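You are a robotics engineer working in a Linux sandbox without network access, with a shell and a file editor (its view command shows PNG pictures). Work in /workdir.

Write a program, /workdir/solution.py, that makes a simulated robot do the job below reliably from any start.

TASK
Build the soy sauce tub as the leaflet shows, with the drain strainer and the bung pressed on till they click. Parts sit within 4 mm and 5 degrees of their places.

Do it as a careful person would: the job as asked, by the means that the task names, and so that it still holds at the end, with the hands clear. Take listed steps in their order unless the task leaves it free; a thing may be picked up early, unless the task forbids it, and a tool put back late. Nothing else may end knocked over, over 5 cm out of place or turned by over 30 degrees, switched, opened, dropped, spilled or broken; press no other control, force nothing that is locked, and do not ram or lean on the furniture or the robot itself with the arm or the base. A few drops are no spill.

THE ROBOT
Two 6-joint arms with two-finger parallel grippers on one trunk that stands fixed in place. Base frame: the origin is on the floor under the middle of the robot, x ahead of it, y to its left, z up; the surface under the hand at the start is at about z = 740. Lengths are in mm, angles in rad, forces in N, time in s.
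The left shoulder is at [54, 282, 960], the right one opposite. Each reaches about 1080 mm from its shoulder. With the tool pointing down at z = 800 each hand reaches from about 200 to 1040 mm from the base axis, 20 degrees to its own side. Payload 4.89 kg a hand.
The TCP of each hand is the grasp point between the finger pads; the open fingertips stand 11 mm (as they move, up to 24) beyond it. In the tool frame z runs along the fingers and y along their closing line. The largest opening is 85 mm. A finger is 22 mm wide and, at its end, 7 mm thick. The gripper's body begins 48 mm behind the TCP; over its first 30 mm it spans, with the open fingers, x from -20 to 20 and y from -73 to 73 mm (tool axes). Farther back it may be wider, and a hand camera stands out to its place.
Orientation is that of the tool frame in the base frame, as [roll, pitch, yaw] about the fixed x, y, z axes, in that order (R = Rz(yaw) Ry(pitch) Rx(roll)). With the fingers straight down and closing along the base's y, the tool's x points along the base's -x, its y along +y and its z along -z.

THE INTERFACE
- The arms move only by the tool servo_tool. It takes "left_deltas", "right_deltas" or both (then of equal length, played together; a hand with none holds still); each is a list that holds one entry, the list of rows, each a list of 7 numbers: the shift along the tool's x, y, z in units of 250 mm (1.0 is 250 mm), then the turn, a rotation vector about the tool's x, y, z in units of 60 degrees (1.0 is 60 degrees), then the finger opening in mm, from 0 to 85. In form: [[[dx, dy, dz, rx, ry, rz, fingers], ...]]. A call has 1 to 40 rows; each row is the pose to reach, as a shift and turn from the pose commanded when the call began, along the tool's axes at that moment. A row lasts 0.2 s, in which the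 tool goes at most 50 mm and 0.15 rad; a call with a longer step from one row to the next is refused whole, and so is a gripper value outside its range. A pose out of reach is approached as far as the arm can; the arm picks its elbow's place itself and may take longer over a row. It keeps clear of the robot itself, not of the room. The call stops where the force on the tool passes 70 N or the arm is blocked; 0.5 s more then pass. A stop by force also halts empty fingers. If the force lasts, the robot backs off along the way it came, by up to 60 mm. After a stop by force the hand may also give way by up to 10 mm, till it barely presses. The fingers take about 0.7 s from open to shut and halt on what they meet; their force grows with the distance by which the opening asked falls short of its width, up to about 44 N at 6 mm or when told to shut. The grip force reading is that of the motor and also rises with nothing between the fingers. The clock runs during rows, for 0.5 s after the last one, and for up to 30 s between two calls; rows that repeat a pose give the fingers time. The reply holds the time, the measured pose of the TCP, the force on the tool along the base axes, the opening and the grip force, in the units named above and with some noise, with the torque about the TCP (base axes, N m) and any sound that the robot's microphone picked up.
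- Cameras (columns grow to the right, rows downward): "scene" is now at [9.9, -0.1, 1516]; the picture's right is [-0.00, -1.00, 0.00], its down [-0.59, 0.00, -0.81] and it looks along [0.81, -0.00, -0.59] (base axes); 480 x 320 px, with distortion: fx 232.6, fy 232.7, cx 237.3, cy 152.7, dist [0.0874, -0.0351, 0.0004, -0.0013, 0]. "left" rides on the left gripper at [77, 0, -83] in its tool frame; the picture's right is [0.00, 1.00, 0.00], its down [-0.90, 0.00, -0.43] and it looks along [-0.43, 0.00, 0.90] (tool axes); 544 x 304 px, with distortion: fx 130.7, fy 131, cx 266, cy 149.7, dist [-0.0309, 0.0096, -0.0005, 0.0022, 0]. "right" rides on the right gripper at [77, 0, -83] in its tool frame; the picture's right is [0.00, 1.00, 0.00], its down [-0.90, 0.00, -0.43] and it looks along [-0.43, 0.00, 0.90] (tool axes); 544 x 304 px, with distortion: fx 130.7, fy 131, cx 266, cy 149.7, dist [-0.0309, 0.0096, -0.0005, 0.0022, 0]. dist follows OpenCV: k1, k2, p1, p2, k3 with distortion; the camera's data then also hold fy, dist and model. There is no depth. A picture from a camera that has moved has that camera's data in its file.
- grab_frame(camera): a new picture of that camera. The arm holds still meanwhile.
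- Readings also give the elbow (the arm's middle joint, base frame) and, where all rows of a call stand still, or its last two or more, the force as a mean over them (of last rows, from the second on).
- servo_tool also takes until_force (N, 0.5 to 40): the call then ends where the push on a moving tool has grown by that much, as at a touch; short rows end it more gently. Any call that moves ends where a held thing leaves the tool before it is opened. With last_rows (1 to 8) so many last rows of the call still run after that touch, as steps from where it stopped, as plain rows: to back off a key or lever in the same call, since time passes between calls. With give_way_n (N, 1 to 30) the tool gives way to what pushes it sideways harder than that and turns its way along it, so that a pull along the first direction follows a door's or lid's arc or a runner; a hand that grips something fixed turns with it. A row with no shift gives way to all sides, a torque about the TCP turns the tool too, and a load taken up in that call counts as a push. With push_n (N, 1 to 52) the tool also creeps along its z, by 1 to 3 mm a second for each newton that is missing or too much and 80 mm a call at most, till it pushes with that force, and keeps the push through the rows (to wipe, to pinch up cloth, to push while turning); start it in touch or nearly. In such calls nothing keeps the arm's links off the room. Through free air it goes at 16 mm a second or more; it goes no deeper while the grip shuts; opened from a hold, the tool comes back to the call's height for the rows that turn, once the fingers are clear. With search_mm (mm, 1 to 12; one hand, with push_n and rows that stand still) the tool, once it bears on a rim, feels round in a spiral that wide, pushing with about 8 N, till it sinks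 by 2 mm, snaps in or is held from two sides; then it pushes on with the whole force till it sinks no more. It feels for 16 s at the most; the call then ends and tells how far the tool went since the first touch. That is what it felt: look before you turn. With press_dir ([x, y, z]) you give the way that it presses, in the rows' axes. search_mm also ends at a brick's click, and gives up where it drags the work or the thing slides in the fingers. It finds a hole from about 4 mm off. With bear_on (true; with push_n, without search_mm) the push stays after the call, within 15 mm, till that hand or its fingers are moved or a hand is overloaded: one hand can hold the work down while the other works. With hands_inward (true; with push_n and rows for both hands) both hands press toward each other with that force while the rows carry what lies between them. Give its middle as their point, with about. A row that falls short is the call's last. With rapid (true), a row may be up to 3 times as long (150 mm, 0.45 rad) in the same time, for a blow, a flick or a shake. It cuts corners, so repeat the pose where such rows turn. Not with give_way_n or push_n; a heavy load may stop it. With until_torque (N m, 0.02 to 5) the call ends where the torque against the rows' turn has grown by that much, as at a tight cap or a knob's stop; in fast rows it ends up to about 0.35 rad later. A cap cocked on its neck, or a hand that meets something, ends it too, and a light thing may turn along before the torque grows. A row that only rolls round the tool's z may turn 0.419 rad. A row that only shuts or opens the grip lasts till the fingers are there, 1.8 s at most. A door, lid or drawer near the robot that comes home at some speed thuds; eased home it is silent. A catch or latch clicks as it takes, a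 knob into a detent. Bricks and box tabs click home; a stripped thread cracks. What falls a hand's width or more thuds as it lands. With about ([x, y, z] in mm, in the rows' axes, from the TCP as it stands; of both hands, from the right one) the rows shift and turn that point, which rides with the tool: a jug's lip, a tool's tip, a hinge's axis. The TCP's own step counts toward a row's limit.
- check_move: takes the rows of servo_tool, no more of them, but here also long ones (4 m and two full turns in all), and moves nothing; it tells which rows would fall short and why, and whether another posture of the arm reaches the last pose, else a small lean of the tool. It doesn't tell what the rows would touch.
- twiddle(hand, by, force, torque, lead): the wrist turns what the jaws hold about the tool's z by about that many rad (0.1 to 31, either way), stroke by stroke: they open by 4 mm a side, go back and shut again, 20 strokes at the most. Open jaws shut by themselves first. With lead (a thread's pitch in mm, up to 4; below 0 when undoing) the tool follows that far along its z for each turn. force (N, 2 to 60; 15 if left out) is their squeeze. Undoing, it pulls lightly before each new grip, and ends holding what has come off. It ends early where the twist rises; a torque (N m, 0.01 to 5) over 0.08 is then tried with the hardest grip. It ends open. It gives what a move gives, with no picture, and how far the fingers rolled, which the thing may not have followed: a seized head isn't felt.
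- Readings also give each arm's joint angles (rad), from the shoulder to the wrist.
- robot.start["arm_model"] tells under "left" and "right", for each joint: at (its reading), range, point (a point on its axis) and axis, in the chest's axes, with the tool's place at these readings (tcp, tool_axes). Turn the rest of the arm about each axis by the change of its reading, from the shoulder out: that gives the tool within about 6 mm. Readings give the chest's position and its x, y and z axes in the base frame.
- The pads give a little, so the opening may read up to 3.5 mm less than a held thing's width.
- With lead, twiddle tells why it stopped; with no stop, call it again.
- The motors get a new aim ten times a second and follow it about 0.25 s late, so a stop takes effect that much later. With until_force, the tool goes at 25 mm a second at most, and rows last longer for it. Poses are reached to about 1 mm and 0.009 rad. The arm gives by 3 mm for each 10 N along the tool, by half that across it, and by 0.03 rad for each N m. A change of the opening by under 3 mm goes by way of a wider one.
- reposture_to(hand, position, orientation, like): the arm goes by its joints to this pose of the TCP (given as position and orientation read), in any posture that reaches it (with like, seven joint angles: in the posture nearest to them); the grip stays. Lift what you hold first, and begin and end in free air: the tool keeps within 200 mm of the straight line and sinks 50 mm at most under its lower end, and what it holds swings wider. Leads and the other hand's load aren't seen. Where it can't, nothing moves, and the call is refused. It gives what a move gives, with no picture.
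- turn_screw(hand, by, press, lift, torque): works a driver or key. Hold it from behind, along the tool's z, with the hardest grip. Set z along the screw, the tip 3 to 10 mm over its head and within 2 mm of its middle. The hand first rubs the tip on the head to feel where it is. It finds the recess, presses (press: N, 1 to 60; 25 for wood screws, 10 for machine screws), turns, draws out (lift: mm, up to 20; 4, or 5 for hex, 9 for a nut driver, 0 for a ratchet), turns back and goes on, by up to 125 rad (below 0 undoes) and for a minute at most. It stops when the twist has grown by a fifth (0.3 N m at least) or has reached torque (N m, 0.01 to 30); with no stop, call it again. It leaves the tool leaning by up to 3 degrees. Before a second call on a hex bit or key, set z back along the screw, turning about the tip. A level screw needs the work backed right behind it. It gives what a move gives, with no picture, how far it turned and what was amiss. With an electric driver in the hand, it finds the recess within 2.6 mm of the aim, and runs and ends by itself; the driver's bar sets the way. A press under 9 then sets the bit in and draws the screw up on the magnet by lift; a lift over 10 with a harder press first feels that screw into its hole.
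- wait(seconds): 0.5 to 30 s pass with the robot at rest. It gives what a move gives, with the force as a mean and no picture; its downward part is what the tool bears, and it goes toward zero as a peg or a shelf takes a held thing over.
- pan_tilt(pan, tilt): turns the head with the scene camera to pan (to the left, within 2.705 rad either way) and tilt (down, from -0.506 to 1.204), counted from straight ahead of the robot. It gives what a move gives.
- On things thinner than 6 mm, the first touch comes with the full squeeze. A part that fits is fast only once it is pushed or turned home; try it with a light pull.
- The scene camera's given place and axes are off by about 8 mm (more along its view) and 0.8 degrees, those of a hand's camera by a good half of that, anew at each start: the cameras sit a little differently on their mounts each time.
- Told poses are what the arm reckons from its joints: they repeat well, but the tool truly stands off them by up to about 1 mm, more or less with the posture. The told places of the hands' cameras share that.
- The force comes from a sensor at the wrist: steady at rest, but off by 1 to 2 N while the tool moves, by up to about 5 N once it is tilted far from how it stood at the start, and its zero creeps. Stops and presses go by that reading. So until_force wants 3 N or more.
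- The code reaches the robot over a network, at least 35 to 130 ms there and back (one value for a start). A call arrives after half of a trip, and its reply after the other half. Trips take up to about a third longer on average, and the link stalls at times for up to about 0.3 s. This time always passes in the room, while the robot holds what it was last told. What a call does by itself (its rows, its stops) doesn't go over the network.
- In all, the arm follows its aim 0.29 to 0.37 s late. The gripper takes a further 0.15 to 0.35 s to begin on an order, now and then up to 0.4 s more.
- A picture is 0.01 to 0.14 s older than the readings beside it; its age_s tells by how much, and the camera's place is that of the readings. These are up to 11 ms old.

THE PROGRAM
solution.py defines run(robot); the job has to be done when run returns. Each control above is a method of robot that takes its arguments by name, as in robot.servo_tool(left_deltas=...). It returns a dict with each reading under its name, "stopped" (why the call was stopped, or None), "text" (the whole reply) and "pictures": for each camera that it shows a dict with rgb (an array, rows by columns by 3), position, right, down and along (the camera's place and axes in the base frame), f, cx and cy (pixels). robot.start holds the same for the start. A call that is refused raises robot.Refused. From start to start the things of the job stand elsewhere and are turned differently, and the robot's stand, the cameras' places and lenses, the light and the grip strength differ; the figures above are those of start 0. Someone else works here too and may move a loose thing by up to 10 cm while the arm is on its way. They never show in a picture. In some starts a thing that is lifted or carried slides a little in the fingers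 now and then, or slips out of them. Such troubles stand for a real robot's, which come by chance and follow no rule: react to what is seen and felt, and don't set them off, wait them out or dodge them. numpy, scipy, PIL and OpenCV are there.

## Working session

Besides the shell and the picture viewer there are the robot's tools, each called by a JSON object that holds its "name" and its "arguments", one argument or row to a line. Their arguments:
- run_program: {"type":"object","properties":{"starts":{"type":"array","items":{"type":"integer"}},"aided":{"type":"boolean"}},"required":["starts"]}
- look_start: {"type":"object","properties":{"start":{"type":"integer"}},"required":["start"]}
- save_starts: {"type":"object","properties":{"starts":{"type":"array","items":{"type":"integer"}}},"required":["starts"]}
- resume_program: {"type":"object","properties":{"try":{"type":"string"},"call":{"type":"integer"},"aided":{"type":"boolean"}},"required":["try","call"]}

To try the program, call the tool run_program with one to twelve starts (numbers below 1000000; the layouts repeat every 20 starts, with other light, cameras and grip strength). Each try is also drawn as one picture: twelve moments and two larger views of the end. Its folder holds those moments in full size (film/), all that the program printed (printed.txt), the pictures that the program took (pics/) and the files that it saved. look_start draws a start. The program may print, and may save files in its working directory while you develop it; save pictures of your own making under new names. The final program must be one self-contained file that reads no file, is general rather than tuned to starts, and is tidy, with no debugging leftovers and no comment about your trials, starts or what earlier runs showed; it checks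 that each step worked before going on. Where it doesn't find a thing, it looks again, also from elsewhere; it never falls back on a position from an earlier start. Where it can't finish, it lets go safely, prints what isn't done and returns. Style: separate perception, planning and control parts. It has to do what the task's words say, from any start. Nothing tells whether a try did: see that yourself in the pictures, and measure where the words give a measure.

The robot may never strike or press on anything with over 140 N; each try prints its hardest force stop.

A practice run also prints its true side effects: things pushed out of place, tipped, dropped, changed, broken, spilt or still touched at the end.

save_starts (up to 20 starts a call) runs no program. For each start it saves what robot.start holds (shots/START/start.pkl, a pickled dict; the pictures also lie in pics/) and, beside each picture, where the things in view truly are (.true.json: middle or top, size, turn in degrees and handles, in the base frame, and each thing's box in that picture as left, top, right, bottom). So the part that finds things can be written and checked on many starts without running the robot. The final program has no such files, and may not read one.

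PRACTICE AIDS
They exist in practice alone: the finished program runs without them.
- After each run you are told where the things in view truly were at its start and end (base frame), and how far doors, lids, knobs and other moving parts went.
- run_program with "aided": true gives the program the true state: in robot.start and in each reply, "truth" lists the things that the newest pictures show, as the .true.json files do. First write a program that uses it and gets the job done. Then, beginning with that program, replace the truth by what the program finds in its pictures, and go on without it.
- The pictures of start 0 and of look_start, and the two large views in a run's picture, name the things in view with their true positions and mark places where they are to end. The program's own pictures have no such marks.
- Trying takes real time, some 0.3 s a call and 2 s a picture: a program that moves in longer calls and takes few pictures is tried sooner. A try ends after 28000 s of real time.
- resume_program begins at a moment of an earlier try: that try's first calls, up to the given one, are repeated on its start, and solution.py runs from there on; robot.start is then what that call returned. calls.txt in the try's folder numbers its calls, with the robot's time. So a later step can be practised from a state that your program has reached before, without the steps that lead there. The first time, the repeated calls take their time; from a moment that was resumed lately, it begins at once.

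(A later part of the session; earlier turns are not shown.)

```bash
cd /workdir; cat ev.sh; wc -l src/*.py; cat src/f_job.py
```

```text
#!/bin/bash
# ev.sh run : the events of a run's log
for d in /workdir/runs/$1*; do echo "-- $(basename $d): $(cat $d/printed.txt | head -c 150)"
awk '/^checkpoint/{cp=$2" "$4} /^== /{last=$0; n=n>0?n-1:0; if(n>0||/a groove|the table/)print "["cp"]",$0; next} /DROPPED|FAILED|PUT BACK|NO WAY|NO PLAN|MISSING|searched|^gone|^STOP.*(force|block)|before pick 0\.[0-3]/{if(last&&n==0)print "["cp"]",last; last=""; n=2; print "   ",$0}' $d/log.txt | sed -E 's/ +/ /g; s/\[ /[/g; s/ \]/]/g; s/ ?(heard: [a-z, ]*)?\|? ?stopped in.*//' | cut -c1-${W:-110}; done
   226 src/a_head.py
   259 src/b_kit.py
   697 src/c_see.py
   447 src/d_plan.py
    81 src/e_arm.py
   460 src/f_job.py
    97 src/y_dbg.py
     4 src/z_run.py
  2271 total


# ======================================================================================================
# The job
# ======================================================================================================

class Lost(Exception):
    """Something is not as it was thought to be: what, the point round which to look, and the part in doubt, if any."""


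class Job:
    VIEWS = {"right": ((700, -350), (870, -350), (740, -40)), "left": ((700, 300), (870, 330), (870, 150), (700, 130))}
    MORE_VIEWS = ((620, -200), (780, -520), (920, -200), (620, 0), (780, 240), (620, 420), (920, 440), (940, 60))
    TCP = np.zeros(3)
    # A carry counts as one effort, and as three where the part has to be put back.
    MOST_EFFORT, MOST_EFFORT_IN_ALL = 12, 45

    def __init__(self, robot):
        self.sounds, self.bench = [], Bench()
        self.arms = [Arm(robot, side, self.sounds) for side in ("right", "left")]
        self.parked, self.doubted, self.efforts = set(), set(), collections.Counter()

    # Getting about ------------------------------------------------------------------------------------

    def travel(self, arm, goal, room, skin=None, rest=1):
        """Takes the arm to the goal on a free way, more slowly with a load; tells whether it got there."""
        step = 48 if skin is None else 32
        skin = hand_skin(round(arm.opening)) if skin is None else skin
        way = plan_route(arm.reach, room, arm.aim, goal, skin)
        if way is None:
            note("NO WAY", arm.aim[:3, 3], goal[:3, 3])
            return False
        self.parked.discard(arm)
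        sabotage(self, arm, way, step)
        return arm.move(*way, step=step, rest=rest) and (not rest or np.linalg.norm(difference(goal, arm.pose)) < 5)

    def park(self, arm, room):
        aside = shift(500, 480 * arm.reach.sign, 1020) @ turn(y=180)
        if arm not in self.parked and self.travel(arm, aside, room, rest=0):
            self.parked.add(arm)

    def make_way(self, arm, room):
        for other in self.arms:
            if other is not arm:
                self.park(other, room)

    def look_at(self, arm, room, point, distance=250, **how):
        """A picture of the point, in a list; the list is empty where the arm can't get a view of it."""
        pose = plan_look(arm.reach, room, hand_skin(85), np.array(point, float), distance, **how)
        if pose is None:
            return []
        self.make_way(arm, room)
        arm.opening = 85
        return [arm.look()] if self.travel(arm, pose, room) else []

    def arm_near(self, point):
        return self.arms[int(point[1] > 0)]

    # Finding things -----------------------------------------------------------------------------------

    def survey(self):
        """Finds the tub, calibrates both cameras on it and finds the trays and the parts."""
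        high, views = Room([], TRAY + 130), []
        for arm in self.arms:
            for point in self.VIEWS[arm.side]:
                views += self.look_at(arm, high, (*point, TRAY))
            if self.bench.the(TUB) is None:
                self.locate(TUB, views[-1:], high)
            views += self.calibrate(arm, high)
        for kind in TRAYS:
            self.locate(kind, views, high)
        for point in self.MORE_VIEWS:
            self.bench.stock_rack(views)
            for kind in self.bench.missing():
                fit = self.bench.find(kind, views)
                note("found", kind.name, fit.support)
                if fit.support >= Bench.SURE:
                    self.bench.add(kind, fit.pose)
            if not self.bench.missing():
                return
            views += self.look_at(self.arm_near(point), high, (*point, TRAY))
        self.take_stock(self.bench.the(TUB).middle)

    def locate(self, kind, views, room):
        """Finds the tub or a tray in these pictures, or else in new ones."""
        for point in ((760, -120), (760, 80), (900, -120), (900, 80), (780, -330), (780, 260), None):
            fit = self.bench.find_tub(views[-1:]) if kind is TUB else self.bench.find_tray(kind, views)
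            note("located", kind.name, fit.support)
            if fit.support >= Bench.SURE:
                return self.bench.put(kind, fit.pose)
            if point:
                views = views + self.look_at(self.arm_near(point), room, (*point, TRAY))
        raise Stuck(f"the {kind.name} is nowhere to be seen")

    def calibrate(self, arm, room):
        for _ in range(3):
            tub, views = self.bench.the(TUB).pose, []
            top = apply(tub, (0, 0, DRUM_TOP))
            for roll, lean in ((0, 40), (-80, 15), (0, 15), (80, 15)):
                views += self.look_at(arm, room, top, 90, roll=roll, lean=lean, origin=self.TCP)
            if len(views) > 2:
                fit = calibrate(views, tub)
                note("calibrated", fit.support, arm.camera.mount_error, fit.pose[:3, 3], heading(fit.pose))
                front = face_front(views, fit.pose)
                if fit.support > 0.8 and front.support > 0.6:
                    self.bench.put(TUB, front.pose)
                    return views
            arm.camera = Camera()
            self.locate(TUB, self.look_at(arm, room, tub[:3, 3]), room)
        raise Stuck(f"the {arm.side} camera can't be calibrated on the tub bottom")

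    def take_stock(self, near, suspect=None):
        """Looks round the point, then over the whole table, till every part is accounted for."""
        bench, views, gone = self.bench, [], []
        x, y = np.clip(near[:2], (700, -520), (900, 400))
        rounds = [(self.arm_near(near), around((x, y), 250),
                   [(x + dx, y + dy) for dx, dy in ((0, 0), (-110, -80), (-110, 80), (40, 90), (40, -90))])]
        for arm in sorted(self.arms, key=lambda arm: arm is self.arm_near(near)):
            points = [point for point in self.MORE_VIEWS if self.arm_near(point) is arm]
            rounds.append((arm, around((790, 290 * arm.reach.sign), 350), [*self.VIEWS[arm.side], *points]))
        self.arms[0].wait(2)
        for (arm, area, points), bar in zip(rounds, (0.6, 0.55, 0.5)):
            room = bench.wary_room()
            fresh = [view for point in points for view in self.look_at(arm, room, (*point, TRAY), 240)]
            views += fresh
            for kind in (TUB, *TRAYS):
                bench.follow(kind, fresh)
            if suspect in bench.things:
                bench.things.remove(suspect)
                gone.append(suspect)
            gone += bench.review(fresh)
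            while views and any(self.search(kind, views, area, gone, bar) for kind in bench.missing()):
                pass
            if not bench.missing():
                return
            note("MISSING", [kind.name for kind in bench.missing()])

    def search(self, kind, views, area, gone, bar):
        """Takes a close look at the likeliest places of a missing part; tells whether it was found with a support
        above the bar. It may still be where one of those that are gone was, or have dropped into its seat. A stave
        is set in anew even then, since the gap between two others looks much like one."""
        bench, step = self.bench, self.to_do()[0]
        seats = [step.base(bench) @ step.places[0]] if step.kind is kind else []
        hints = seats + [thing.pose for thing in gone if thing.kind is kind
                         and not any(clash(kind, thing.pose, kind.shape, other.pose) for other in bench.loose(kind))]
        for _ in range(2):
            guess = bench.identify(kind, views, area, hints)
            if guess.support < 0.35:
                break
            middle, close = apply(guess.pose, kind.middle), []
            room = Room(bench.solids() + [(kind.shape, raised(guess.pose, 15))], TRAY + 30)
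            for roll, lean in ((0, 30), (-100, 10), (100, 10)):
                close += self.look_at(self.arm_near(middle), room, middle, 55 + kind.shape.radius / 3,
                                      roll=roll, lean=lean, origin=self.TCP)
            fit = bench.identify(kind, close + nearest_views(views, middle, 2), around(middle, 50),
                                 hints + [guess.pose])
            views += close
            note("searched", kind.name, fit.support, apply(fit.pose, kind.middle), tilt(fit.pose), heading(fit.pose), len(close))
            if fit.support > bar:
                thing = bench.add(kind, fit.pose)
                seated = any(kind.is_alike(fit.pose, seat, 3.5, 3.5) for seat in seats)
                if seated and self.has_clicked(step) and kind is not STAVE:
                    thing.on, thing.step = step.fixture, step
                return True
        return False

    # Handling one part --------------------------------------------------------------------------------

    def aim_at(self, carry):
        """Takes the hand over the part and sees from there whether it still lies as it did. A part that has been
        moved a little may fit its old place fairly well, so a fair fit does only after a search, or for a stave."""
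        arm, thing, room = carry.arm, carry.thing, self.bench.room()
        self.make_way(arm, room)
        arm.opening = carry.grip.opening
        if not self.travel(arm, carry.hover(), room):
            arm.failed_picks.append(thing.pose @ carry.tool)
            raise Lost(f"The hand can't get over the {thing.kind.name}", arm.pose[:3, 3])
        fit = self.bench.refit(thing, [arm.look()])
        off = difference(thing.pose, fit.pose)
        note("before pick", fit.support, fit.count, off)
        searched_for = any(other.kind is thing.kind for other in self.bench.missed)
        if fit.support < (0.4 if searched_for or thing.kind is STAVE else 0.6):
            raise self.miss(carry, f"The {thing.kind.name} isn't seen where it was")
        thing.pose = thing.pose @ shift(off[0]) if thing.racked and abs(off[1]) < 4 else fit.pose

    def pick(self, carry):
        """Grips the part and lifts it a little, unless it is held back."""
        arm, thing, grip = carry.arm, carry.thing, carry.grip
        pick = thing.pose @ carry.tool
        if arm.move(raised(pick, carry.hover()[2, 3] - pick[2, 3] - 12), pick, step=10, rest=1, until_force=8):
            arm.set_fingers(0)
            note("gripped", arm.gap, arm.pose[:3, 3] - pick[:3, 3], arm.force)
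            if grip.least < arm.gap < grip.width + 3.5:
                carry.tool = carry.tool @ nudge(difference(pick, arm.pose) * (1, 0, 1, 0, 1, 0))
                free = arm.move(raised(arm.aim, 19), step=5, rest=1, until_force=4)
                note("lifted", free, arm.pose[2, 3] - pick[2, 3], arm.force)
                self.check_hold(carry)
                if free:
                    return
                arm.move(raised(arm.aim, pick[2, 3] - arm.pose[2, 3]), step=5, rest=1, until_force=8)
            arm.set_fingers(grip.opening)
        note("PICK FAILED", arm.pose[:3, 3] - pick[:3, 3], arm.force)
        arm.move(raised(arm.aim, carry.hover()[2, 3] - pick[2, 3]), step=15)
        raise self.miss(carry, f"The {thing.kind.name} couldn't be picked up")

    def miss(self, carry, what):
        """Notes a pick that came to nothing, so that another grip or another place is preferred next time."""
        carry.arm.failed_picks.append(carry.thing.pose @ carry.tool)
        self.bench.missed.append(carry.thing)
        return Lost(what, carry.thing.middle, carry.thing)

    def check_hold(self, carry):
        arm, thing = carry.arm, carry.thing
        if arm.gap < min(0.4 * carry.grip.width, carry.grip.least) or "left the tool" in (arm.reply["stopped"] or ""):
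            thing.pose = arm.pose @ inverse(carry.tool)
            note("DROPPED", thing.pose[:3, 3], extra(arm))
            self.bench.things.remove(thing)
            raise Lost(f"The {thing.kind.name} slipped out of the hand", thing.middle)

    def measure(self, carry, missed=False):
        """Sees how the part sits in the hand and where its seat is; tells whether the seat was seen. Of an upright
        strainer or key, the grip tells more than the picture does."""
        arm, thing, step = carry.arm, carry.thing, carry.step
        view, thing.pose, thing.on = arm.look(), arm.pose @ inverse(carry.tool), None
        if not (carry.stood and thing.kind in (STRAINER, KEY)):
            fit = examine_held(thing.kind, thing.pose, view, self.bench.solids(thing), 1 if carry.stood else 3, missed)
            if fit.support >= Bench.SURE:
                thing.pose, carry.tool = fit.pose, inverse(fit.pose) @ arm.pose
        return step.on is None or self.bench.check(step.fixture, [view])

    def bring(self, carry):
        """Carries the part to its entry and sets it straight there; tells whether it got there."""
        arrived = self.travel(carry.arm, carry.stations(self.bench)[0], self.bench.room(carry.thing), carry.skin())
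        self.check_hold(carry)
        for _ in range(3):
            if not (arrived and self.measure(carry)):
                return False
            entry = carry.stations(self.bench)[0]
            if np.abs(difference(carry.arm.aim, entry)).max() < 5:
                break
            carry.arm.move(entry, step=10, rest=1, until_force=6)
            self.check_hold(carry)
        return True

    def has_clicked(self, step):
        """Whether the part was heard to click home and not to come off since, if it is one that clicks."""
        return not step.clicks or [sound for sound in self.sounds if sound in ("snap", "pop")][-1:] == ["snap"]

    def is_in(self, step, short):
        """A part that hasn't clicked has to be all the way down, where the fingertips may keep it from clicking."""
        return short <= (step.slack if self.has_clicked(step) else 1)

    def push(self, carry, end, way):
        """Pushes till the part goes no farther; gives how far it is short of its place."""
        arm, step = carry.arm, carry.step
        short = (end[:3, 3] - arm.pose[:3, 3]) @ way
        for count, force in enumerate(step.forces + step.forces[-1:]):
            ahead = (end[:3, 3] - arm.aim[:3, 3]) @ way + step.beyond
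            all_the_way = arm.move(shift(*way * ahead) @ arm.aim, step=4, rest=1, until_force=force)
            self.check_hold(carry)
            before, short = short, (end[:3, 3] - arm.pose[:3, 3]) @ way
            note("push", force, short, arm.pose[:3, 3] - end[:3, 3], arm.force)
            on_rim = (count or step.kind is STAVE) and short > step.depth - 2
            at_rest = count and before - short < 0.4
            if all_the_way or on_rim or (short < 0.7 or at_rest) and self.has_clicked(step):
                break
        return short

    def probe(self, carry):
        """Sets a stave that stands on the rim down on spot after spot round there, till it sinks in. If it were
        dragged, it would swivel in the fingers."""
        arm, rim = carry.arm, carry.arm.pose
        closing = unit(rim[:3, 1] * (1, 1, 0))
        for along, across in PROBES:
            spot = shift(*along * closing + across * np.cross(closing, (0, 0, 1))) @ rim
            arm.move(raised(arm.aim, 4), raised(spot, 4), raised(spot, -4.5), step=5, rest=1, until_force=9)
            self.check_hold(carry)
            note("PROBE", along, across, arm.pose[:3, 3] - spot[:3, 3], arm.force)
            if arm.pose[2, 3] < rim[2, 3] - 2.3:
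                return

    def seat(self, carry):
        """Pushes the part into its seat, feeling round where it meets the rim; tells whether it is in."""
        arm, step = carry.arm, carry.step
        for width in (4, 6, 8, 8):
            (_, mouth, end), way = carry.stations(self.bench), step.base(self.bench)[:3, :3] @ step.way
            arm.move(mouth, step=8, rest=1, until_force=6)
            note("mouth", width, arm.pose[:3, 3] - mouth[:3, 3], arm.force)
            self.check_hold(carry)
            short = self.push(carry, end, way)
            if step.kind is STAVE and step.feel and short > 0.6 * step.depth:
                # It stands on the rim, which tells how far it has slid in the fingers.
                carry.tool, end = raised(carry.tool, short - step.depth), raised(end, short - step.depth)
                self.probe(carry)
                short = self.push(carry, end, way)
            elif step.feel and not self.is_in(step, short):
                arm.send([arm.aim] * 2, push_n=step.feel, search_mm=width, press_dir=(way @ arm.aim[:3, :3]).tolist())
                note("SEARCH", arm.pose[:3, 3] - end[:3, 3], arm.force, extra(arm))
                short = self.push(carry, end, way)
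            if self.is_in(step, short):
                return True
            arm.move(shift(*way * min(short - step.depth - 9, -5)) @ arm.aim, step=8, rest=1)
            self.check_hold(carry)
            self.measure(carry, missed=True)
        return False

    def let_go(self, carry):
        arm, thing = carry.arm, carry.thing
        thing.pose = arm.pose @ inverse(carry.tool)
        arm.set_fingers(carry.grip.release)
        arm.move(carry.hover(), step=15, rest=1)

    def put_back(self, carry, pose):
        """Returns the part to where it lay, or else sets it down on what is below it."""
        carry.step = Step("its old place", carry.thing.kind, None, [pose], 14, (5,), feel=3 * carry.stood)
        carry.place = pose
        returned = self.bring(carry) and self.seat(carry)
        if not returned:
            carry.arm.set_down()
        self.let_go(carry)
        if returned:
            self.bench.things.remove(carry.thing)
            self.bench.add(carry.thing.kind, pose)

    def press(self, arm, thing, force):
        """Presses on the part's top with the shut fingers; tells whether it is as high as that of a seated one.
        Where the hand can't get there, the part has the benefit of the doubt."""
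        room, opening = self.bench.room(), arm.opening
        touch, arm.opening = plan_touch(arm, room, thing), 0
        if touch is None or not self.travel(arm, raised(touch, 15), room, rest=0):
            note("NO TOUCH")
            arm.opening = opening
            return True
        arm.move(raised(touch, -9), step=5, rest=1, until_force=force)
        height, arm.opening = arm.pose[2, 3] - touch[2, 3], opening
        note("touch", height, arm.force, arm.gap)
        arm.move(raised(arm.aim, 15 - min(height, 0)), step=15)
        return -4 < height < 3

    def drag(self, thing):
        """Draws a part that no grip gets at out of its tight place, if that can be done; it is then looked for anew."""
        room, plan = self.bench.room(), plan_drag(self.arms, self.bench, thing)
        if plan is None:
            return
        arm, touch, way = plan
        note("== DRAG", arm.side, thing.middle, way, 180 - tilt(touch))
        self.make_way(arm, room)
        arm.opening = 0
        if self.travel(arm, raised(touch, 15), room):
            if not arm.move(raised(touch, -12), step=5, rest=1, until_force=4):
                note("touched", arm.pose[:3, 3] - touch[:3, 3], arm.force)
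                stroke = [arm.aim] * 4 + list(arm.reach.leg(arm.aim, shift(*way) @ arm.aim, 4))
                arm.send(stroke + stroke[-1:], push_n=5, press_dir=(-arm.aim[2, :3]).tolist())
                note("dragged", arm.pose[:3, 3] - touch[:3, 3], arm.force, extra(arm))
            arm.move(raised(arm.aim, 30), step=15)
        raise Lost(f"The {thing.kind.name} lay too tight for a grip and is drawn aside", thing.middle + way, thing)

    def confirm(self, carry):
        """Sees whether the part sits on its place, with the hand off it, and presses on a stave or a part that
        has yet to click. One that was laid on the table may have rolled or tipped, and is looked for anew."""
        thing, step = carry.thing, carry.step
        if step.on is None:
            raise Lost(f"The {thing.kind.name} is laid down for a better grip", thing.middle, thing)
        views = [carry.arm.look()]
        self.bench.check(step.fixture, views)
        thing.pose, thing.on = step.base(self.bench) @ carry.place, step.fixture
        note_truth(carry.arm, thing, self.bench.the(TUB).pose)
        sits = self.bench.sits(thing, views)
        if sits and (thing.kind is STAVE and step.on is TUB or not self.has_clicked(step)):
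            sits = self.press(carry.arm, thing, 15 if step.clicks else 6)
        if not (sits and self.has_clicked(step)):
            raise Lost(f"The {thing.kind.name} doesn't sit on its place", thing.middle, thing)
        thing.step = step if step in LEAFLET else None

    def carry_out(self, carry):
        thing, step = carry.thing, carry.step
        note("==", step.name, carry.arm.side, thing.pose[:2, 3], 180 - tilt(carry.tool), carry.grip.width, carry.arm.reply["time_s"])
        self.sounds.clear()
        self.aim_at(carry)
        origin = thing.pose
        self.pick(carry)
        if not (self.bring(carry) and self.seat(carry)):
            seat = carry.stations(self.bench)[2][:3, 3]
            note("PUT BACK")
            carry.arm.failed_picks.append(origin @ carry.tool)
            self.efforts[step] += 2
            self.put_back(carry, origin)
            raise Lost(f"The {thing.kind.name} didn't go in and is put back", seat)
        self.let_go(carry)
        self.confirm(carry)

    # The whole ----------------------------------------------------------------------------------------

    def to_do(self):
        return [step for step in LEAFLET if not any(thing.step is step for thing in self.bench.things)]

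    def advance(self):
        """Does the next step of the leaflet, or brings a fallen part nearer to it."""
        step, *later = self.to_do()
        self.efforts[step] += 1
        if self.efforts[step] > self.MOST_EFFORT or sum(self.efforts.values()) > self.MOST_EFFORT_IN_ALL:
            raise Stuck("too much went wrong")
        for looked_again in (False, True):
            carry = plan_step(self.arms, self.bench, step, [other for other in later if other.kind is step.kind])
            if carry:
                return self.carry_out(carry)
            note("NO PLAN", step.name)
            if not looked_again:
                thing = next(iter(self.bench.loose(step.kind)), None)
                self.take_stock((thing or self.bench.the(TUB)).middle, thing)
                if self.to_do()[:1] != [step]:
                    return None
        for thing in self.bench.loose(step.kind):
            self.drag(thing)
        raise Stuck(f"no hand can bring the {step.kind.name} to its place" if self.bench.loose(step.kind)
                    else f"the {step.kind.name} is nowhere to be seen")

    def inspect(self):
        """Looks the finished tub over, in case a part that shows from outside has been knocked off its place."""
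        bench, arm = self.bench, self.arm_near(self.bench.the(TUB).middle)
        for kinds in ((BUNG, LID, NARROW_HOOP), (KEY, SPIGOT, DISH, BROAD_HOOP)):
            views = self.look_at(arm, bench.room(), bench.the(kinds[0]).middle, 50, lean=30, origin=self.TCP)
            bench.check(TUB, views)
            for thing in map(bench.the, kinds):
                if thing.kind not in self.doubted and not bench.sits(thing, views, 7, 0.38):
                    thing.step = None
                    self.doubted.add(thing.kind)
                    raise Lost(f"The {thing.kind.name} seems to have left its place", thing.middle, thing)

    def build(self):
        """Does the leaflet's steps in their order, and takes stock whenever something is amiss."""
        while True:
            checkpoint(self)
            try:
                if not self.to_do():
                    return self.inspect()
                self.advance()
            except Lost as lost:
                print(f"{lost.args[0]}; looking again.")
                self.take_stock(*lost.args[1:])

    def withdraw(self):
        """Sets down whatever a hand still holds and takes both hands out of the way."""
        for arm in self.arms:
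            if arm.opening == 0 and arm.gap > 1:
                arm.set_down()
                arm.set_fingers(min(arm.gap + 12, 85))
            self.park(arm, self.bench.room() if not self.to_do() else self.bench.wary_room())

    def run(self):
        """Builds the tub. Whatever stops that, the hands let go safely."""
        try:
            if not restore(self):
                self.survey()
            self.build()
            print("The tub is built.")
        except Exception as trouble:
            undone = ", ".join(step.name for step in self.to_do()) or "the last check"
            print(f"Stopped: {trouble}. Not done: {undone}.")
        self.withdraw()
```

```bash
cd /workdir; cat src/d_plan.py; cat src/e_arm.py
```

```text
# ======================================================================================================
# Planning
# ======================================================================================================

class Stuck(Exception):
    """The job cannot go on."""


class Reach:
    """What one arm can reach, from the lengths of its links."""

    WRIST, HEEL, OFFSET, MOST_STRETCH, MOST_ROLL = 242.0, 100.0, 134.0, 806.0, 166.0

    def __init__(self, side):
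        self.sign = 1 if side == "left" else -1
        self.root = np.array([60.0, 420.0 * self.sign, 960.0])

    def _wrist(self, positions, pointing):
        """The wrist's middle, the normal of the arm's plane and the axis of the wrist's middle joint."""
        wrist = positions - self.WRIST * pointing
        x, y, _ = (wrist - self.root).T
        swing = np.arctan2(y, x) + self.sign * np.arcsin(self.OFFSET / np.maximum(np.hypot(x, y), self.OFFSET))
        across = np.stack([-np.sin(swing), np.cos(swing), 0 * swing], -1)
        return wrist, across, unit(np.cross(pointing, across))

    def posture(self, poses):
        """For each pose: the arm's stretch, the last joint's roll, and points in the wrist and forearm."""
        pointing = poses[:, :3, 2]
        wrist, across, axis = self._wrist(poses[:, :3, 3], pointing)
        heel = wrist - self.HEEL * axis
        forearm = heel + self.sign * self.OFFSET * across
        stretch = np.linalg.norm(forearm - self.root, axis=1)
        stretch[(np.abs(np.sum(pointing * across, 1)) > 0.93) | (stretch < 250)] = np.inf
        roll = np.degrees(np.arctan2(np.sum(poses[:, :3, 1] * axis, 1), -np.sum(poses[:, :3, 0] * axis, 1)))
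        return stretch, roll, np.stack([wrist, heel, forearm, 0.8 * forearm + 0.2 * self.root], 1)

    def strain(self, poses):
        """A cost that grows toward the limits of the arm and is infinite beyond them."""
        stretch, roll, _ = self.posture(poses)
        cost = np.maximum(np.minimum(stretch, 1e4) - 760, 0) / 3 + np.maximum(np.abs(roll) - 140, 0) / 3
        return np.where((stretch < self.MOST_STRETCH) & (np.abs(roll) < self.MOST_ROLL), cost, np.inf)

    def eased(self, pose, most=12):
        """The pose, leant about the fingertips toward the shoulder by as little as brings it within reach."""
        tips = apply(pose, (0, 0, 20))
        axis = unit(np.cross(tips - self.root, (0, 0, 1)))
        leant = np.array([shift(*tips) @ turn(*angle * axis) @ shift(*-tips) @ pose for angle in range(most + 1)])
        return leant[np.argmax(self.posture(leant)[0] < self.MOST_STRETCH - 1)]

    def poses(self, positions, pointing, roll):
        """Tool poses from where the TCP is, where the fingers point and the last joint's roll."""
        axis, roll = self._wrist(positions, pointing)[2], np.radians(roll)[:, None]
        x = -np.cos(roll) * axis - np.sin(roll) * np.cross(pointing, axis)
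        poses = np.tile(np.eye(4), (len(x), 1, 1))
        poses[:, :3] = np.stack([x, np.cross(pointing, x), pointing, positions], -1)
        return poses

    def between(self, start, end, shares):
        """Poses on the straight way from start to end, with the last joint kept within its range."""
        shares = np.asarray(shares, float)
        first, last = self.posture(np.array([start, end]))[1]
        return self.poses(start[:3, 3] + np.outer(shares, end[:3, 3] - start[:3, 3]),
                          unit(start[:3, 2] + np.outer(shares, end[:3, 2] - start[:3, 2])),
                          first + shares * (last - first))

    def extent(self, start, end):
        """The length of that way, and the angle by which the tool turns on it."""
        poses = self.between(start, end, np.linspace(0, 1, 9))
        turns = Rotation.from_matrix(poses[:-1, :3, :3].transpose(0, 2, 1) @ poses[1:, :3, :3]).magnitude()
        return np.linalg.norm(end[:3, 3] - start[:3, 3]), 8 * np.degrees(turns.max())

    def leg(self, start, end, step):
        """That way as rows that start and end gently."""
        length, angle = self.extent(start, end)
        rows = max(length / step, angle / 8.2)
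        speeds = np.ones(1) if rows < 0.5 else np.r_[0.5, np.ones(int(np.ceil(rows)) - 1), 0.5]
        return self.between(start, end, np.cumsum(speeds) / speeds.sum())


class Room:
    """How high everything on the table stands, in cells of 1 mm."""

    CORNER, SIZE = np.array([400.0, -700.0]), np.array([800, 1400])

    def __init__(self, things, floor=TABLE):
        """things are (shape, pose); behind them all the leaflet leans back."""
        self.heights, self.grown = np.full(self.SIZE, floor, np.float32), {}
        self._add(LEAFLET_SPACE, shift(*-self.CORNER))
        for shape, pose in things:
            for block in shape.blocks:
                self._add(block, shift(*-self.CORNER) @ pose)

    def _add(self, block, pose):
        corners, normals = apply(pose, np.vstack([block.low, block.high])), block.normals @ pose[:3, :3].T
        low, high = np.clip([corners[:, :2].min(0), corners[:, :2].max(0) + 2], 0, self.SIZE - 1).astype(int)
        patch = self.heights[low[0]:high[0] + 1, low[1]:high[1] + 1]
        outline = cv2.convexHull(np.round(16 * (corners[:, :2] - low)[:, ::-1]).astype(np.int32))
        covered = cv2.fillConvexPoly(np.zeros(patch.shape, np.uint8), outline, 1, shift=4) > 0
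        x, y = (np.arange(low[k], high[k] + 1) - pose[k, 3] for k in (0, 1))
        upward = normals[:, 2] > 0.2
        tops = [(offset - normal[0] * x[:, None] - normal[1] * y) / normal[2]
                for normal, offset in zip(normals[upward], block.offsets[upward])]
        np.maximum(patch, pose[2, 3] + np.min(tops, 0), out=patch, where=covered, casting="unsafe")

    def spare(self, points, margin):
        """How high the points are above whatever stands within the margin of them; a margin below 0 shrinks it."""
        if margin not in self.grown:
            kernel = cv2.getStructuringElement(cv2.MORPH_ELLIPSE if margin < 8 else cv2.MORPH_RECT,
                                               (2 * abs(margin) + 1,) * 2)
            self.grown[margin] = (cv2.dilate if margin >= 0 else cv2.erode)(self.heights, kernel)
        cells = np.clip((points[..., :2] - self.CORNER + 0.5).astype(int), 0, self.SIZE - 1)
        return points[..., 2] - self.grown[margin][cells[..., 0], cells[..., 1]]

    def bears(self, skin):
        """Whether a part with this skin would rest on something: it neither floats nor sinks in."""
        return self.spare(skin, 3).min() < 3.5 and np.mean(self.spare(skin, -3) < -3.5) < 0.02

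    def clear(self, poses, skin, margin, above=1):
        """For each pose, whether the skin stays that far above all that stands within the margin of it."""
        poses = np.reshape(poses, (-1, 4, 4))
        return np.concatenate([self.spare(apply_all(some, skin), margin).min(1, initial=np.inf) >= above
                               for some in np.array_split(poses, 1 + len(poses) // 100)])

    def allows(self, reach, poses, skin, margin, above=None):
        """Whether the arm reaches all these poses, with the skin that far from everything."""
        poses = np.reshape(poses, (-1, 4, 4))
        return (np.isfinite(reach.strain(poses)).all() and self.spare(reach.posture(poses)[2], 55).min() >= 68
                and self.clear(poses, skin, margin, margin if above is None else above).all())


def plan_route(reach, room, start, goal, skin):
    """Stations of a free way from start to goal: straight up, across and straight down. None if there is none."""
    def stations(pose, margin):
        lifted = [pose] + [reach.eased(raised(pose, height), height // 10)
                           for height in (15, 30, 50, 75, 105, 140, 180, 230, 290)]
        return [pose for pose in lifted if room.allows(reach, pose, skin, margin)]

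    def is_free(first, second, margin):
        length, angle = reach.extent(first, second)
        shares = np.linspace(0, 1, 3 + int((length + 2.5 * angle) / 12))
        return all(room.allows(reach, reach.between(first, second, part), skin, margin)
                   for part in (shares[::4], shares))

    def length(way):
        return np.linalg.norm(np.diff([pose[:3, 3] for pose in way], axis=0), axis=1).sum()

    for margin in (12, 6):
        ways = []
        for first, last in itertools.product(stations(start, margin), stations(goal, margin)):
            ways.append([start, first, last, goal])
            middle = reach.between(first, last, [0.5])[0]
            for back, up in ((0, 60), (90, 20), (180, 60)):
                ways.append([start, first, shift(-back, 0, up) @ middle, last, goal])
        ways.sort(key=lambda way: length(way) + 60 * len(way))
        for way in ways[:12] + ways[12::len(ways) // 30 + 1]:
            if all(is_free(*pair, margin) for pair in zip(way[1:-2], way[2:-1])):
                return [pose for before, pose in zip(way, way[1:]) if not np.allclose(before, pose)]
    return None


def plan_look(reach, room, skin, point, distance, roll=0.0, lean=0, origin=CAMERA):
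    """A free pose with the point that far ahead of the origin, a place on the hand; None if there is none.

    The hand leans back toward its shoulder by `lean`, or by as much more as it needs to get there.
    """
    outward = unit((point - reach.root) * [1, 1, 0])
    for more, farther in itertools.product(range(0, 45, 5), (0, 20, 45, 80, 125)):
        angle = np.radians(lean + more)
        pointing = np.sin(angle) * outward - [0, 0, np.cos(angle)]
        pose = reach.poses((point - (distance + farther) * pointing)[None], pointing[None], [roll])[0]
        pose = pose @ shift(*-origin[:3])
        if room.allows(reach, pose, skin, 12) and reach.strain(pose[None])[0] < 12:
            return pose
    return None


def plan_touch(arm, room, thing):
    """The pose, as like the arm's own as can be, in which its shut fingertips stand on the part's top."""
    kind = thing.kind
    tools = from_above(0, kind.skin[:, 2].max(), headings=(0, 180) if kind.symmetry else ALL_ROUND).tools
    for pose in sorted(thing.pose @ tools, key=lambda pose: np.linalg.norm(difference(arm.aim, pose)[3:])):
        above = arm.reach.eased(raised(pose, 15), 5)
        if room.allows(arm.reach, [above, raised(above, -11)], hand_skin(0), 1):
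            return raised(above, -15)
    return None


def plan_drag(arms, bench, thing):
    """How shut fingertips can draw a part to where there is the most space round it: the arm, its pose on the
    part's top and the way. None if no hand gets there."""
    room, others, skin = bench.room(), bench.room(thing), apply(thing.pose, thing.kind.skin)

    def merit(way):
        space = [np.mean(others.spare(skin + way, margin) > -margin / 2) for margin in (6, 10, 14, 25, 45, 70)]
        return sum(space) - np.linalg.norm(way) / 300

    def is_free(way):
        spare = others.spare(skin + np.linspace((0, 0, 0), way, 20)[:, None], -2)
        return spare.min() > min(spare[0].min(), 0) - 2

    ways = np.vstack([at_height(circle(length, 24), 0) for length in (5, 8, 12, 16, 22, 30, 45, 65, 90, 120)])
    ways = sorted(filter(is_free, ways), key=merit, reverse=True)
    top = thing.middle[2] - room.spare(thing.middle, 3)
    touches = shift(*thing.middle[:2], top) @ from_above(0, 0, max_lean=40).tools
    touches = touches[room.clear(shift(z=4) @ touches, hand_skin(0), 2)]
    for way, arm in itertools.product(ways[:40], sorted(arms, key=lambda arm: -arm.reach.sign * thing.middle[1])):
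        costs = posture_costs(arm.reach, touches, shift(*way) @ touches)
        for touch in touches[np.argsort(costs)[:min(np.isfinite(costs).sum(), 30)]]:
            stroke = [shift(*share * way) @ touch for share in np.linspace(0, 1, 12)]
            if (others.allows(arm.reach, stroke, hand_skin(0), 2, 0)
                    and plan_route(arm.reach, room, arm.aim, raised(touch, 15), hand_skin(0))):
                return arm, touch, way
    return None


# Offsets along the fingers' closing line and across it at which a stave may find its seat, the likeliest first.
PROBES = sorted(itertools.product((0, 2, -2), np.arange(-10, 11, 2.5)),
                key=lambda offset: np.hypot(5 * offset[0], offset[1]))[1:19]


class Step:
    """One part's way into a seat.

    It ends at one of the places, which are in the frame of the thing of the kind `on`. The hand brings the part
    to the entry, which lies `aside` from the mouth of the seat, then to the mouth, and pushes it in by `depth`
    along `way`, with one of the forces after the other. Where it meets the rim, the hand feels round with the
    force `feel`. The part is in once the hand is within `slack` of its place; the hand may go on `beyond` that.
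    A hoop is let go `slide` above its place. neighbours are the sides of a stave on which others stand.
    """

    def __init__(self, name, kind, on, places, depth, forces, way=(0, 0, -1), aside=(0, 0, 6), feel=5, slack=3.2,
                 beyond=8.0, slide=0.0, clicks=False, neighbours=()):
        self.name, self.kind, self.on, self.depth, self.forces = name, kind, on, depth, forces
        self.places = np.array([place @ turn(z=angle)
                                for place in places for angle in range(0, 360, kind.symmetry or 15)])
        self.way, self.aside, self.feel, self.slack = np.array(way, float), np.array(aside, float), feel, slack
        self.beyond, self.slide, self.clicks, self.neighbours = beyond, slide, clicks, neighbours
        self.fixture = TUB if on in PARTS else on

    def base(self, bench):
        return bench.the(self.on).pose if self.on else np.eye(4)

    def stations(self, bench, places):
        """The poses above those places at the entry, at the mouth and where the hand lets go."""
        end = np.array([0, 0, self.slide])
        mouth = end - (self.depth + 3) * self.way
        return [self.base(bench) @ shift(*offset) @ places for offset in (mouth + self.aside, mouth, end)]


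def stave_steps(angles):
    """Each stave comes in from the side where no neighbour stands yet, the last one from outside."""
    steps, taken = [], set()
    for angle in angles:
        left, right = (angle + 30) % 360 in taken, (angle - 30) % 360 in taken
        aside = apply(turn(z=angle), (30, 0, 6) if left and right else (4, 18 * (right - left), 6))
        steps.append(Step(f"stave {len(steps) + 1}", STAVE, TUB, [slot_pose(angle)], 14, (10, 14), aside=aside, slack=4,
                          neighbours=[1] * left + [-1] * right))
        taken.add(angle % 360)
    return steps


def hoop_step(kind, seat, overlap):
    """A hoop comes in high, since it may droop, and is let go once it is round the staves' tops by the overlap."""
    return Step(kind.name, kind, TUB, [shift(z=DRUM_TOP + seat)], overlap, (4,), aside=(0, 0, 40), feel=0, beyond=0,
                slide=STAVE_TOP - seat - overlap)


LEAFLET = [
    Step("drain strainer", STRAINER, TUB, [shift(z=DRUM_TOP)], 9, (9, 15, 25), slack=7, clicks=True),
    Step("drip dish", DISH, TUB, [shift(DISH_PLACE, 0, BOARD_TOP + 2)], 4, (4, 7), slack=2.6),
    Step("spigot", SPIGOT, TUB, [shift(-DRUM_RADIUS, 0, SPIGOT_HEIGHT)], 30, (3,), (1, 0, 0), (-8, 0, 0), 3, 5.5, 1.5),
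    Step("spigot key", KEY, SPIGOT, [shift(-20, 0, 9)], 18, (5, 8), feel=3, slack=7),
    *stave_steps((0, -30, -60, -90, 30, 60, 90, 120, 150, 240, 210, 180)),
    hoop_step(BROAD_HOOP, 0, 7),
    hoop_step(NARROW_HOOP, STAVE_STEP, 4),
    Step("lid", LID, TUB, [shift(z=DRUM_TOP + STAVE_TOP)], 6, (5, 8)),
    Step("bung", BUNG, LID, [shift(z=8)], 12, (9, 15, 25), slack=7, clicks=True),
]


FREE_SPOTS = [upright(x, y, TABLE, yaw) for x in (690, 790) for y in (-555, 455) for yaw in range(0, 360, 45)]


def laying_down(kind, rest, doubt=0):
    """The step that lays a part on a free spot of the table; in the hand, it may hang lower or higher by `doubt`."""
    return Step("the table", kind, None, [spot @ rest for spot in FREE_SPOTS], 0, (4,), aside=(0, 0, 10 + doubt),
                feel=0, slack=6 + doubt, beyond=8 + doubt)


def stages(kind):
    """Steps that set a fallen part down to be gripped anew, the most useful first."""
    steps = [laying_down(kind, rest) for rest in kind.rests]
    if kind is STAVE:
        places = [upright(x, y, GROOVE_TOP, yaw) for x in GROOVES for y in range(-120, 121, 12) for yaw in (0, 180)]
        steps.insert(0, Step("a groove", kind, STAVE_TRAY, places, 14, (6, 9), slack=4))
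    return steps


class Carry:
    """A plan for one part: the arm, its grip with the tool's pose in the part's frame, and the step's place."""

    def __init__(self, arm, thing, grip, tool, step, place):
        self.arm, self.thing, self.grip, self.tool, self.step, self.place = arm, thing, grip, tool, step, place
        self.stood = thing.stands and grip in thing.kind.grips

    def stations(self, bench):
        return self.step.stations(bench, self.place @ self.tool)

    def skin(self):
        """The hand with the part, and for a hoop also where it would be if it drooped."""
        kind = self.thing.kind
        part = apply(inverse(self.tool), kind.skin)
        drooped = [apply(droop(part.mean(0), 18), part)] if kind in HOOPS else []
        return np.vstack([hand_skin(self.grip.width), part, *drooped])

    def hover(self):
        """The pose from which the part is looked at, with the fingertips just above it."""
        pick = self.thing.pose @ self.tool
        lowest = apply(pick, hand_skin(self.grip.opening))[:, 2].min()
        top = apply(self.thing.pose, self.thing.kind.skin)[:, 2].max()
        return self.arm.reach.eased(raised(pick, top + 14 - lowest))


MARGINS = ((5, 0), (2, 4), (1, 10))


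def posture_costs(reach, poses, cleared):
    """The cost of standing at these poses and of the way from there to the cleared ones."""
    lean = np.degrees(np.arccos(np.clip(-poses[:, 2, 2], -1, 1)))
    return np.where(lean < 76, lean / 4, np.inf) + reach.strain(poses) + reach.strain(cleared)


def pick_costs(arm, thing, grip, rooms=None):
    """What each of the grip's tool poses costs at the thing. rooms are the room with the thing and without it."""
    picks = thing.pose @ grip.tools
    costs = grip.costs + posture_costs(arm.reach, picks, shift(z=45) @ picks)
    costs += np.abs(arm.reach.posture(picks)[1] - arm.reach.posture(arm.aim[None])[1]) / 40
    costs += 0.1 * max(0, -arm.reach.sign * thing.pose[1, 3])
    for steps in (inverse(failed) @ picks for failed in arm.failed_picks):
        costs += 25 * ((np.linalg.norm(steps[:, :3, 3], axis=1) < 25) & (np.trace(steps, axis1=1, axis2=2) > 3.85))
    if rooms:
        unsettled = np.flatnonzero(np.isfinite(costs))
        unsettled = unsettled[rooms[0].clear(picks[unsettled], hand_skin(grip.opening), 1)]
        skin, penalties = np.vstack([hand_skin(grip.opening), hand_skin(grip.width)]), np.full(len(costs), np.inf)
        for margin, penalty in MARGINS:
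            clear = rooms[1].clear(picks[unsettled], skin, margin)
            penalties[unsettled[clear]], unsettled = penalty, unsettled[~clear]
        costs += penalties
    return costs


def carry_options(arm, bench, thing, grip, step, costs):
    """The ways in which the arm reaches one of the step's places with that grip, cheapest first: their costs,
    the tool's poses in the part's frame and the places. costs are those of the picks."""
    tools, costs = grip.tools[np.isfinite(costs)], costs[np.isfinite(costs)]
    entries, _, ends = (poses.reshape(-1, 4, 4) for poses in step.stations(bench, step.places[:, None] @ tools))
    rolls = np.tile(arm.reach.posture(thing.pose @ tools)[1], len(step.places)) - arm.reach.posture(ends)[1]
    costs = np.tile(costs, len(step.places)) + posture_costs(arm.reach, ends, entries) + np.abs(rolls) / 40
    order = np.argsort(costs)[:np.isfinite(costs).sum()]
    return costs[order], tools[order % max(len(tools), 1)], step.places[order // max(len(tools), 1)]


def burdens(arms, bench, staves, later_steps):
    """For each of the staves: the least that the later steps cost with the others, if it is used now."""
    def least_cost(arm, stave, step):
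        costs, tools, _ = carry_options(arm, bench, stave, *STAVE.grips, step, pick_costs(arm, stave, *STAVE.grips))
        return costs[np.all(np.outer(tools[:, 1, 2], step.neighbours) > -0.2, 1)].min(initial=300)

    costs = np.array([[min(least_cost(arm, stave, step) for arm in arms) for step in later_steps] for stave in staves])
    others = [np.delete(costs, index, 0) for index in range(len(staves))]
    return [table[linear_sum_assignment(table)].sum() for table in others]


def plan_carry(arms, bench, things, step, grips, later_steps=(), leads_on=lambda pose: True):
    """The easiest carry of one of the things to a place of the step, with the hand clear of everything on the
    way. leads_on tells whether the job can go on with the part at that place."""
    room, room_without, trials = bench.room(), functools.lru_cache(2)(bench.room), []
    at_place = room_without(things[0]) if len(things) == 1 else room
    # The opened hand has to rise straight off the part; that is tried on the part alone, aloft and turned as placed.
    aloft = shift(*(700, 0, 1300) - step.places[0][:3, 3]) @ step.places[0]
    alone = Room([(step.kind.shape, aloft)])
    for thing, burden in zip(things, burdens(arms, bench, things, later_steps)):
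        for arm, grip in itertools.product(arms, grips):
            costs = pick_costs(arm, thing, grip, (room, room_without(thing)))
            usable = np.flatnonzero(np.isfinite(costs))
            costs[usable[~alone.clear(aloft @ grip.tools[usable], hand_skin(grip.release), 1)]] = np.inf
            costs, tools, places = carry_options(arm, bench, thing, grip, step, costs)
            ends = step.stations(bench, places[:4000] @ tools[:4000])[2]
            for k in np.flatnonzero(at_place.clear(ends, hand_skin(grip.release, 4), 1))[:1500 // len(grips)]:
                carry = Carry(arm, thing, grip, tools[k], step, places[k])
                trials += [(costs[k] + 2 * penalty + burden, margin, carry) for margin, penalty in MARGINS]
    refused, dead_ends = set(), []
    for _, margin, carry in sorted(trials, key=lambda trial: trial[0]):
        reach, grip, (entry, mouth, end) = carry.arm.reach, carry.grip, carry.stations(bench)
        part, approach = end @ inverse(carry.tool), [entry, blend(mouth, entry, 0.5), mouth]
        if (carry in refused or any(step.kind.is_alike(part, pose) for pose in dead_ends)
                or not at_place.allows(reach, end, hand_skin(grip.release), margin, 1)
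                or not at_place.allows(reach, approach, hand_skin(grip.width), margin, 1)
                or step not in LEAFLET and not at_place.clear(mouth @ inverse(carry.tool), step.kind.skin, 6).all()):
            continue
        if (plan_route(reach, room_without(carry.thing), carry.thing.pose @ carry.tool, entry, carry.skin())
                and plan_route(reach, room, carry.arm.aim, carry.hover(), hand_skin(grip.opening))):
            if leads_on(part):
                return carry
            dead_ends.append(part)
        refused.add(carry)
        if len(refused) > 30 or len(dead_ends) > 5:
            break
    return None


def plan_rescue(arms, bench, thing, step, ways_round):
    """The first carry of the few that bring a fallen part to its step's place, by way of some of those stages."""
    carry = plan_carry(arms, bench, [thing], step, thing.kind.all_grips)
    for index, stage in enumerate(ways_round):
        carry = carry or plan_carry(
            arms, bench, [thing], stage, thing.kind.all_grips,
            leads_on=lambda pose: plan_rescue(arms, bench, Thing(thing.kind, pose), step, ways_round[:index]))
    return carry


def plan_clearing(arms, bench, thing):
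    """A carry that takes a part out of a tight place with any grip at all and lays it down as flat as it can."""
    kind = thing.kind
    if any(np.linalg.norm((thing.middle - spot[:3, 3])[:2]) < 25 for spot in FREE_SPOTS):
        return None
    grips = kind.all_grips + rough_grips(kind, thing.pose)
    rests = [kind.resting(turn(*lean) @ thing.pose) for lean in ((0, 0), (30, 0), (-30, 0), (0, 30), (0, -30))]
    rests.sort(key=lambda rest: apply(rest, kind.middle)[2])
    plans = (plan_carry(arms, bench, [thing], laying_down(kind, rest, 25), grips) for rest in rests)
    return next(filter(None, plans), None)


def plan_step(arms, bench, step, later_steps):
    """The next carry toward the step. A fallen part comes first, as it may be in the way of the others."""
    things = bench.loose(step.kind)
    standing = [thing for thing in things if (thing.racked if step.kind is STAVE else thing.stands)]
    fallen = [thing for thing in things if thing not in standing]
    plans = itertools.chain(
        (plan_rescue(arms, bench, thing, step, stages(step.kind)) for thing in fallen),
        (plan_clearing(arms, bench, thing) for thing in fallen),
        (plan_carry(arms, bench, standing, step, step.kind.grips, later_steps) for _ in standing[:1]),
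        (plan_rescue(arms, bench, thing, step, stages(step.kind)[:1]) for thing in standing),
        (plan_clearing(arms, bench, thing) for thing in standing))
    return next(filter(None, plans), None)


# ======================================================================================================
# Control
# ======================================================================================================

class Arm:
    """One arm: the pose it was last told to take (aim), and what it reads."""

    def __init__(self, robot, side, sounds):
        self.robot, self.side, self.sounds = robot, side, sounds
        self.camera, self.failed_picks = Camera(), []
        self.read(robot.start)
        self.aim, self.reach = self.pose, Reach(side)
        self.opening = float(np.clip(self.gap, 0, 85))

    def listen(self, reply):
        for heard in re.findall(r"heard: (.*)", reply["text"]):
            self.sounds += re.findall(r"\w+", heard)
            note("heard", heard)
        return reply

    def read(self, reply):
        self.reply = self.listen(reply)
        self.pose = shift(*reply[self.side + "_position"])
        self.pose[:3, :3] = Rotation.from_euler("xyz", reply[self.side + "_orientation"]).as_matrix()
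        self.force = np.array(reply[self.side + "_force"])
        self.gap = reply[self.side + "_finger_gap"]

    def rows(self, poses):
        steps = [difference(self.aim, pose) for pose in poses]
        return [[*(step[:3] / 250).tolist(), *(step[3:] / 60).tolist(), float(self.opening)] for step in steps]

    def send(self, poses, **options):
        """Plays one row for each pose; tells whether the call ran to its end."""
        self.read(self.robot.servo_tool(**{self.side + "_deltas": [self.rows(poses)]}, **options))
        finished = self.reply["stopped"] is None
        note_stop(self)
        travel = np.linalg.norm(difference(self.aim, poses[-1]))
        resting = len(poses) > 1 and poses[-1] is poses[-2]
        if not finished or "push_n" in options:
            self.aim = self.pose
        else:
            self.aim = blend(poses[-1], self.pose, min(1.0, travel / 40) if resting else 0.0)
        return finished

    def follow(self, poses, **options):
        """Plays any number of rows, in as few calls as the interface allows."""
        poses = list(poses)
        while poses:
            count = 1
            while count < min(len(poses), 40) and np.linalg.norm(difference(self.aim, poses[count])[3:]) < 160:
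                count += 1
            if not self.send(poses[:count], **options):
                return False
            poses = poses[count:]
        return True

    def move(self, *goals, step=48.0, rest=0, **options):
        """Goes straight from goal to goal, by at most `step` mm a row."""
        poses = [self.aim]
        for goal in goals:
            poses += list(self.reach.leg(poses[-1], goal, step))
        return self.follow(poses[1:] + poses[-1:] * rest, **options)

    def set_fingers(self, opening):
        self.opening = opening
        self.send([self.aim] * 2)

    def set_down(self):
        """Lowers what the hand holds till it touches something."""
        self.move(raised(self.aim, TABLE - self.aim[2, 3]), step=5, until_force=4)

    def wait(self, seconds):
        self.read(self.robot.wait(seconds=seconds))

    def look(self):
        self.seen = self.listen(self.robot.grab_frame(camera=self.side))
        picture = self.seen["pictures"][self.side]
        keep_view(self, picture)
        return View(picture, self.pose, self.gap, self.camera)
```

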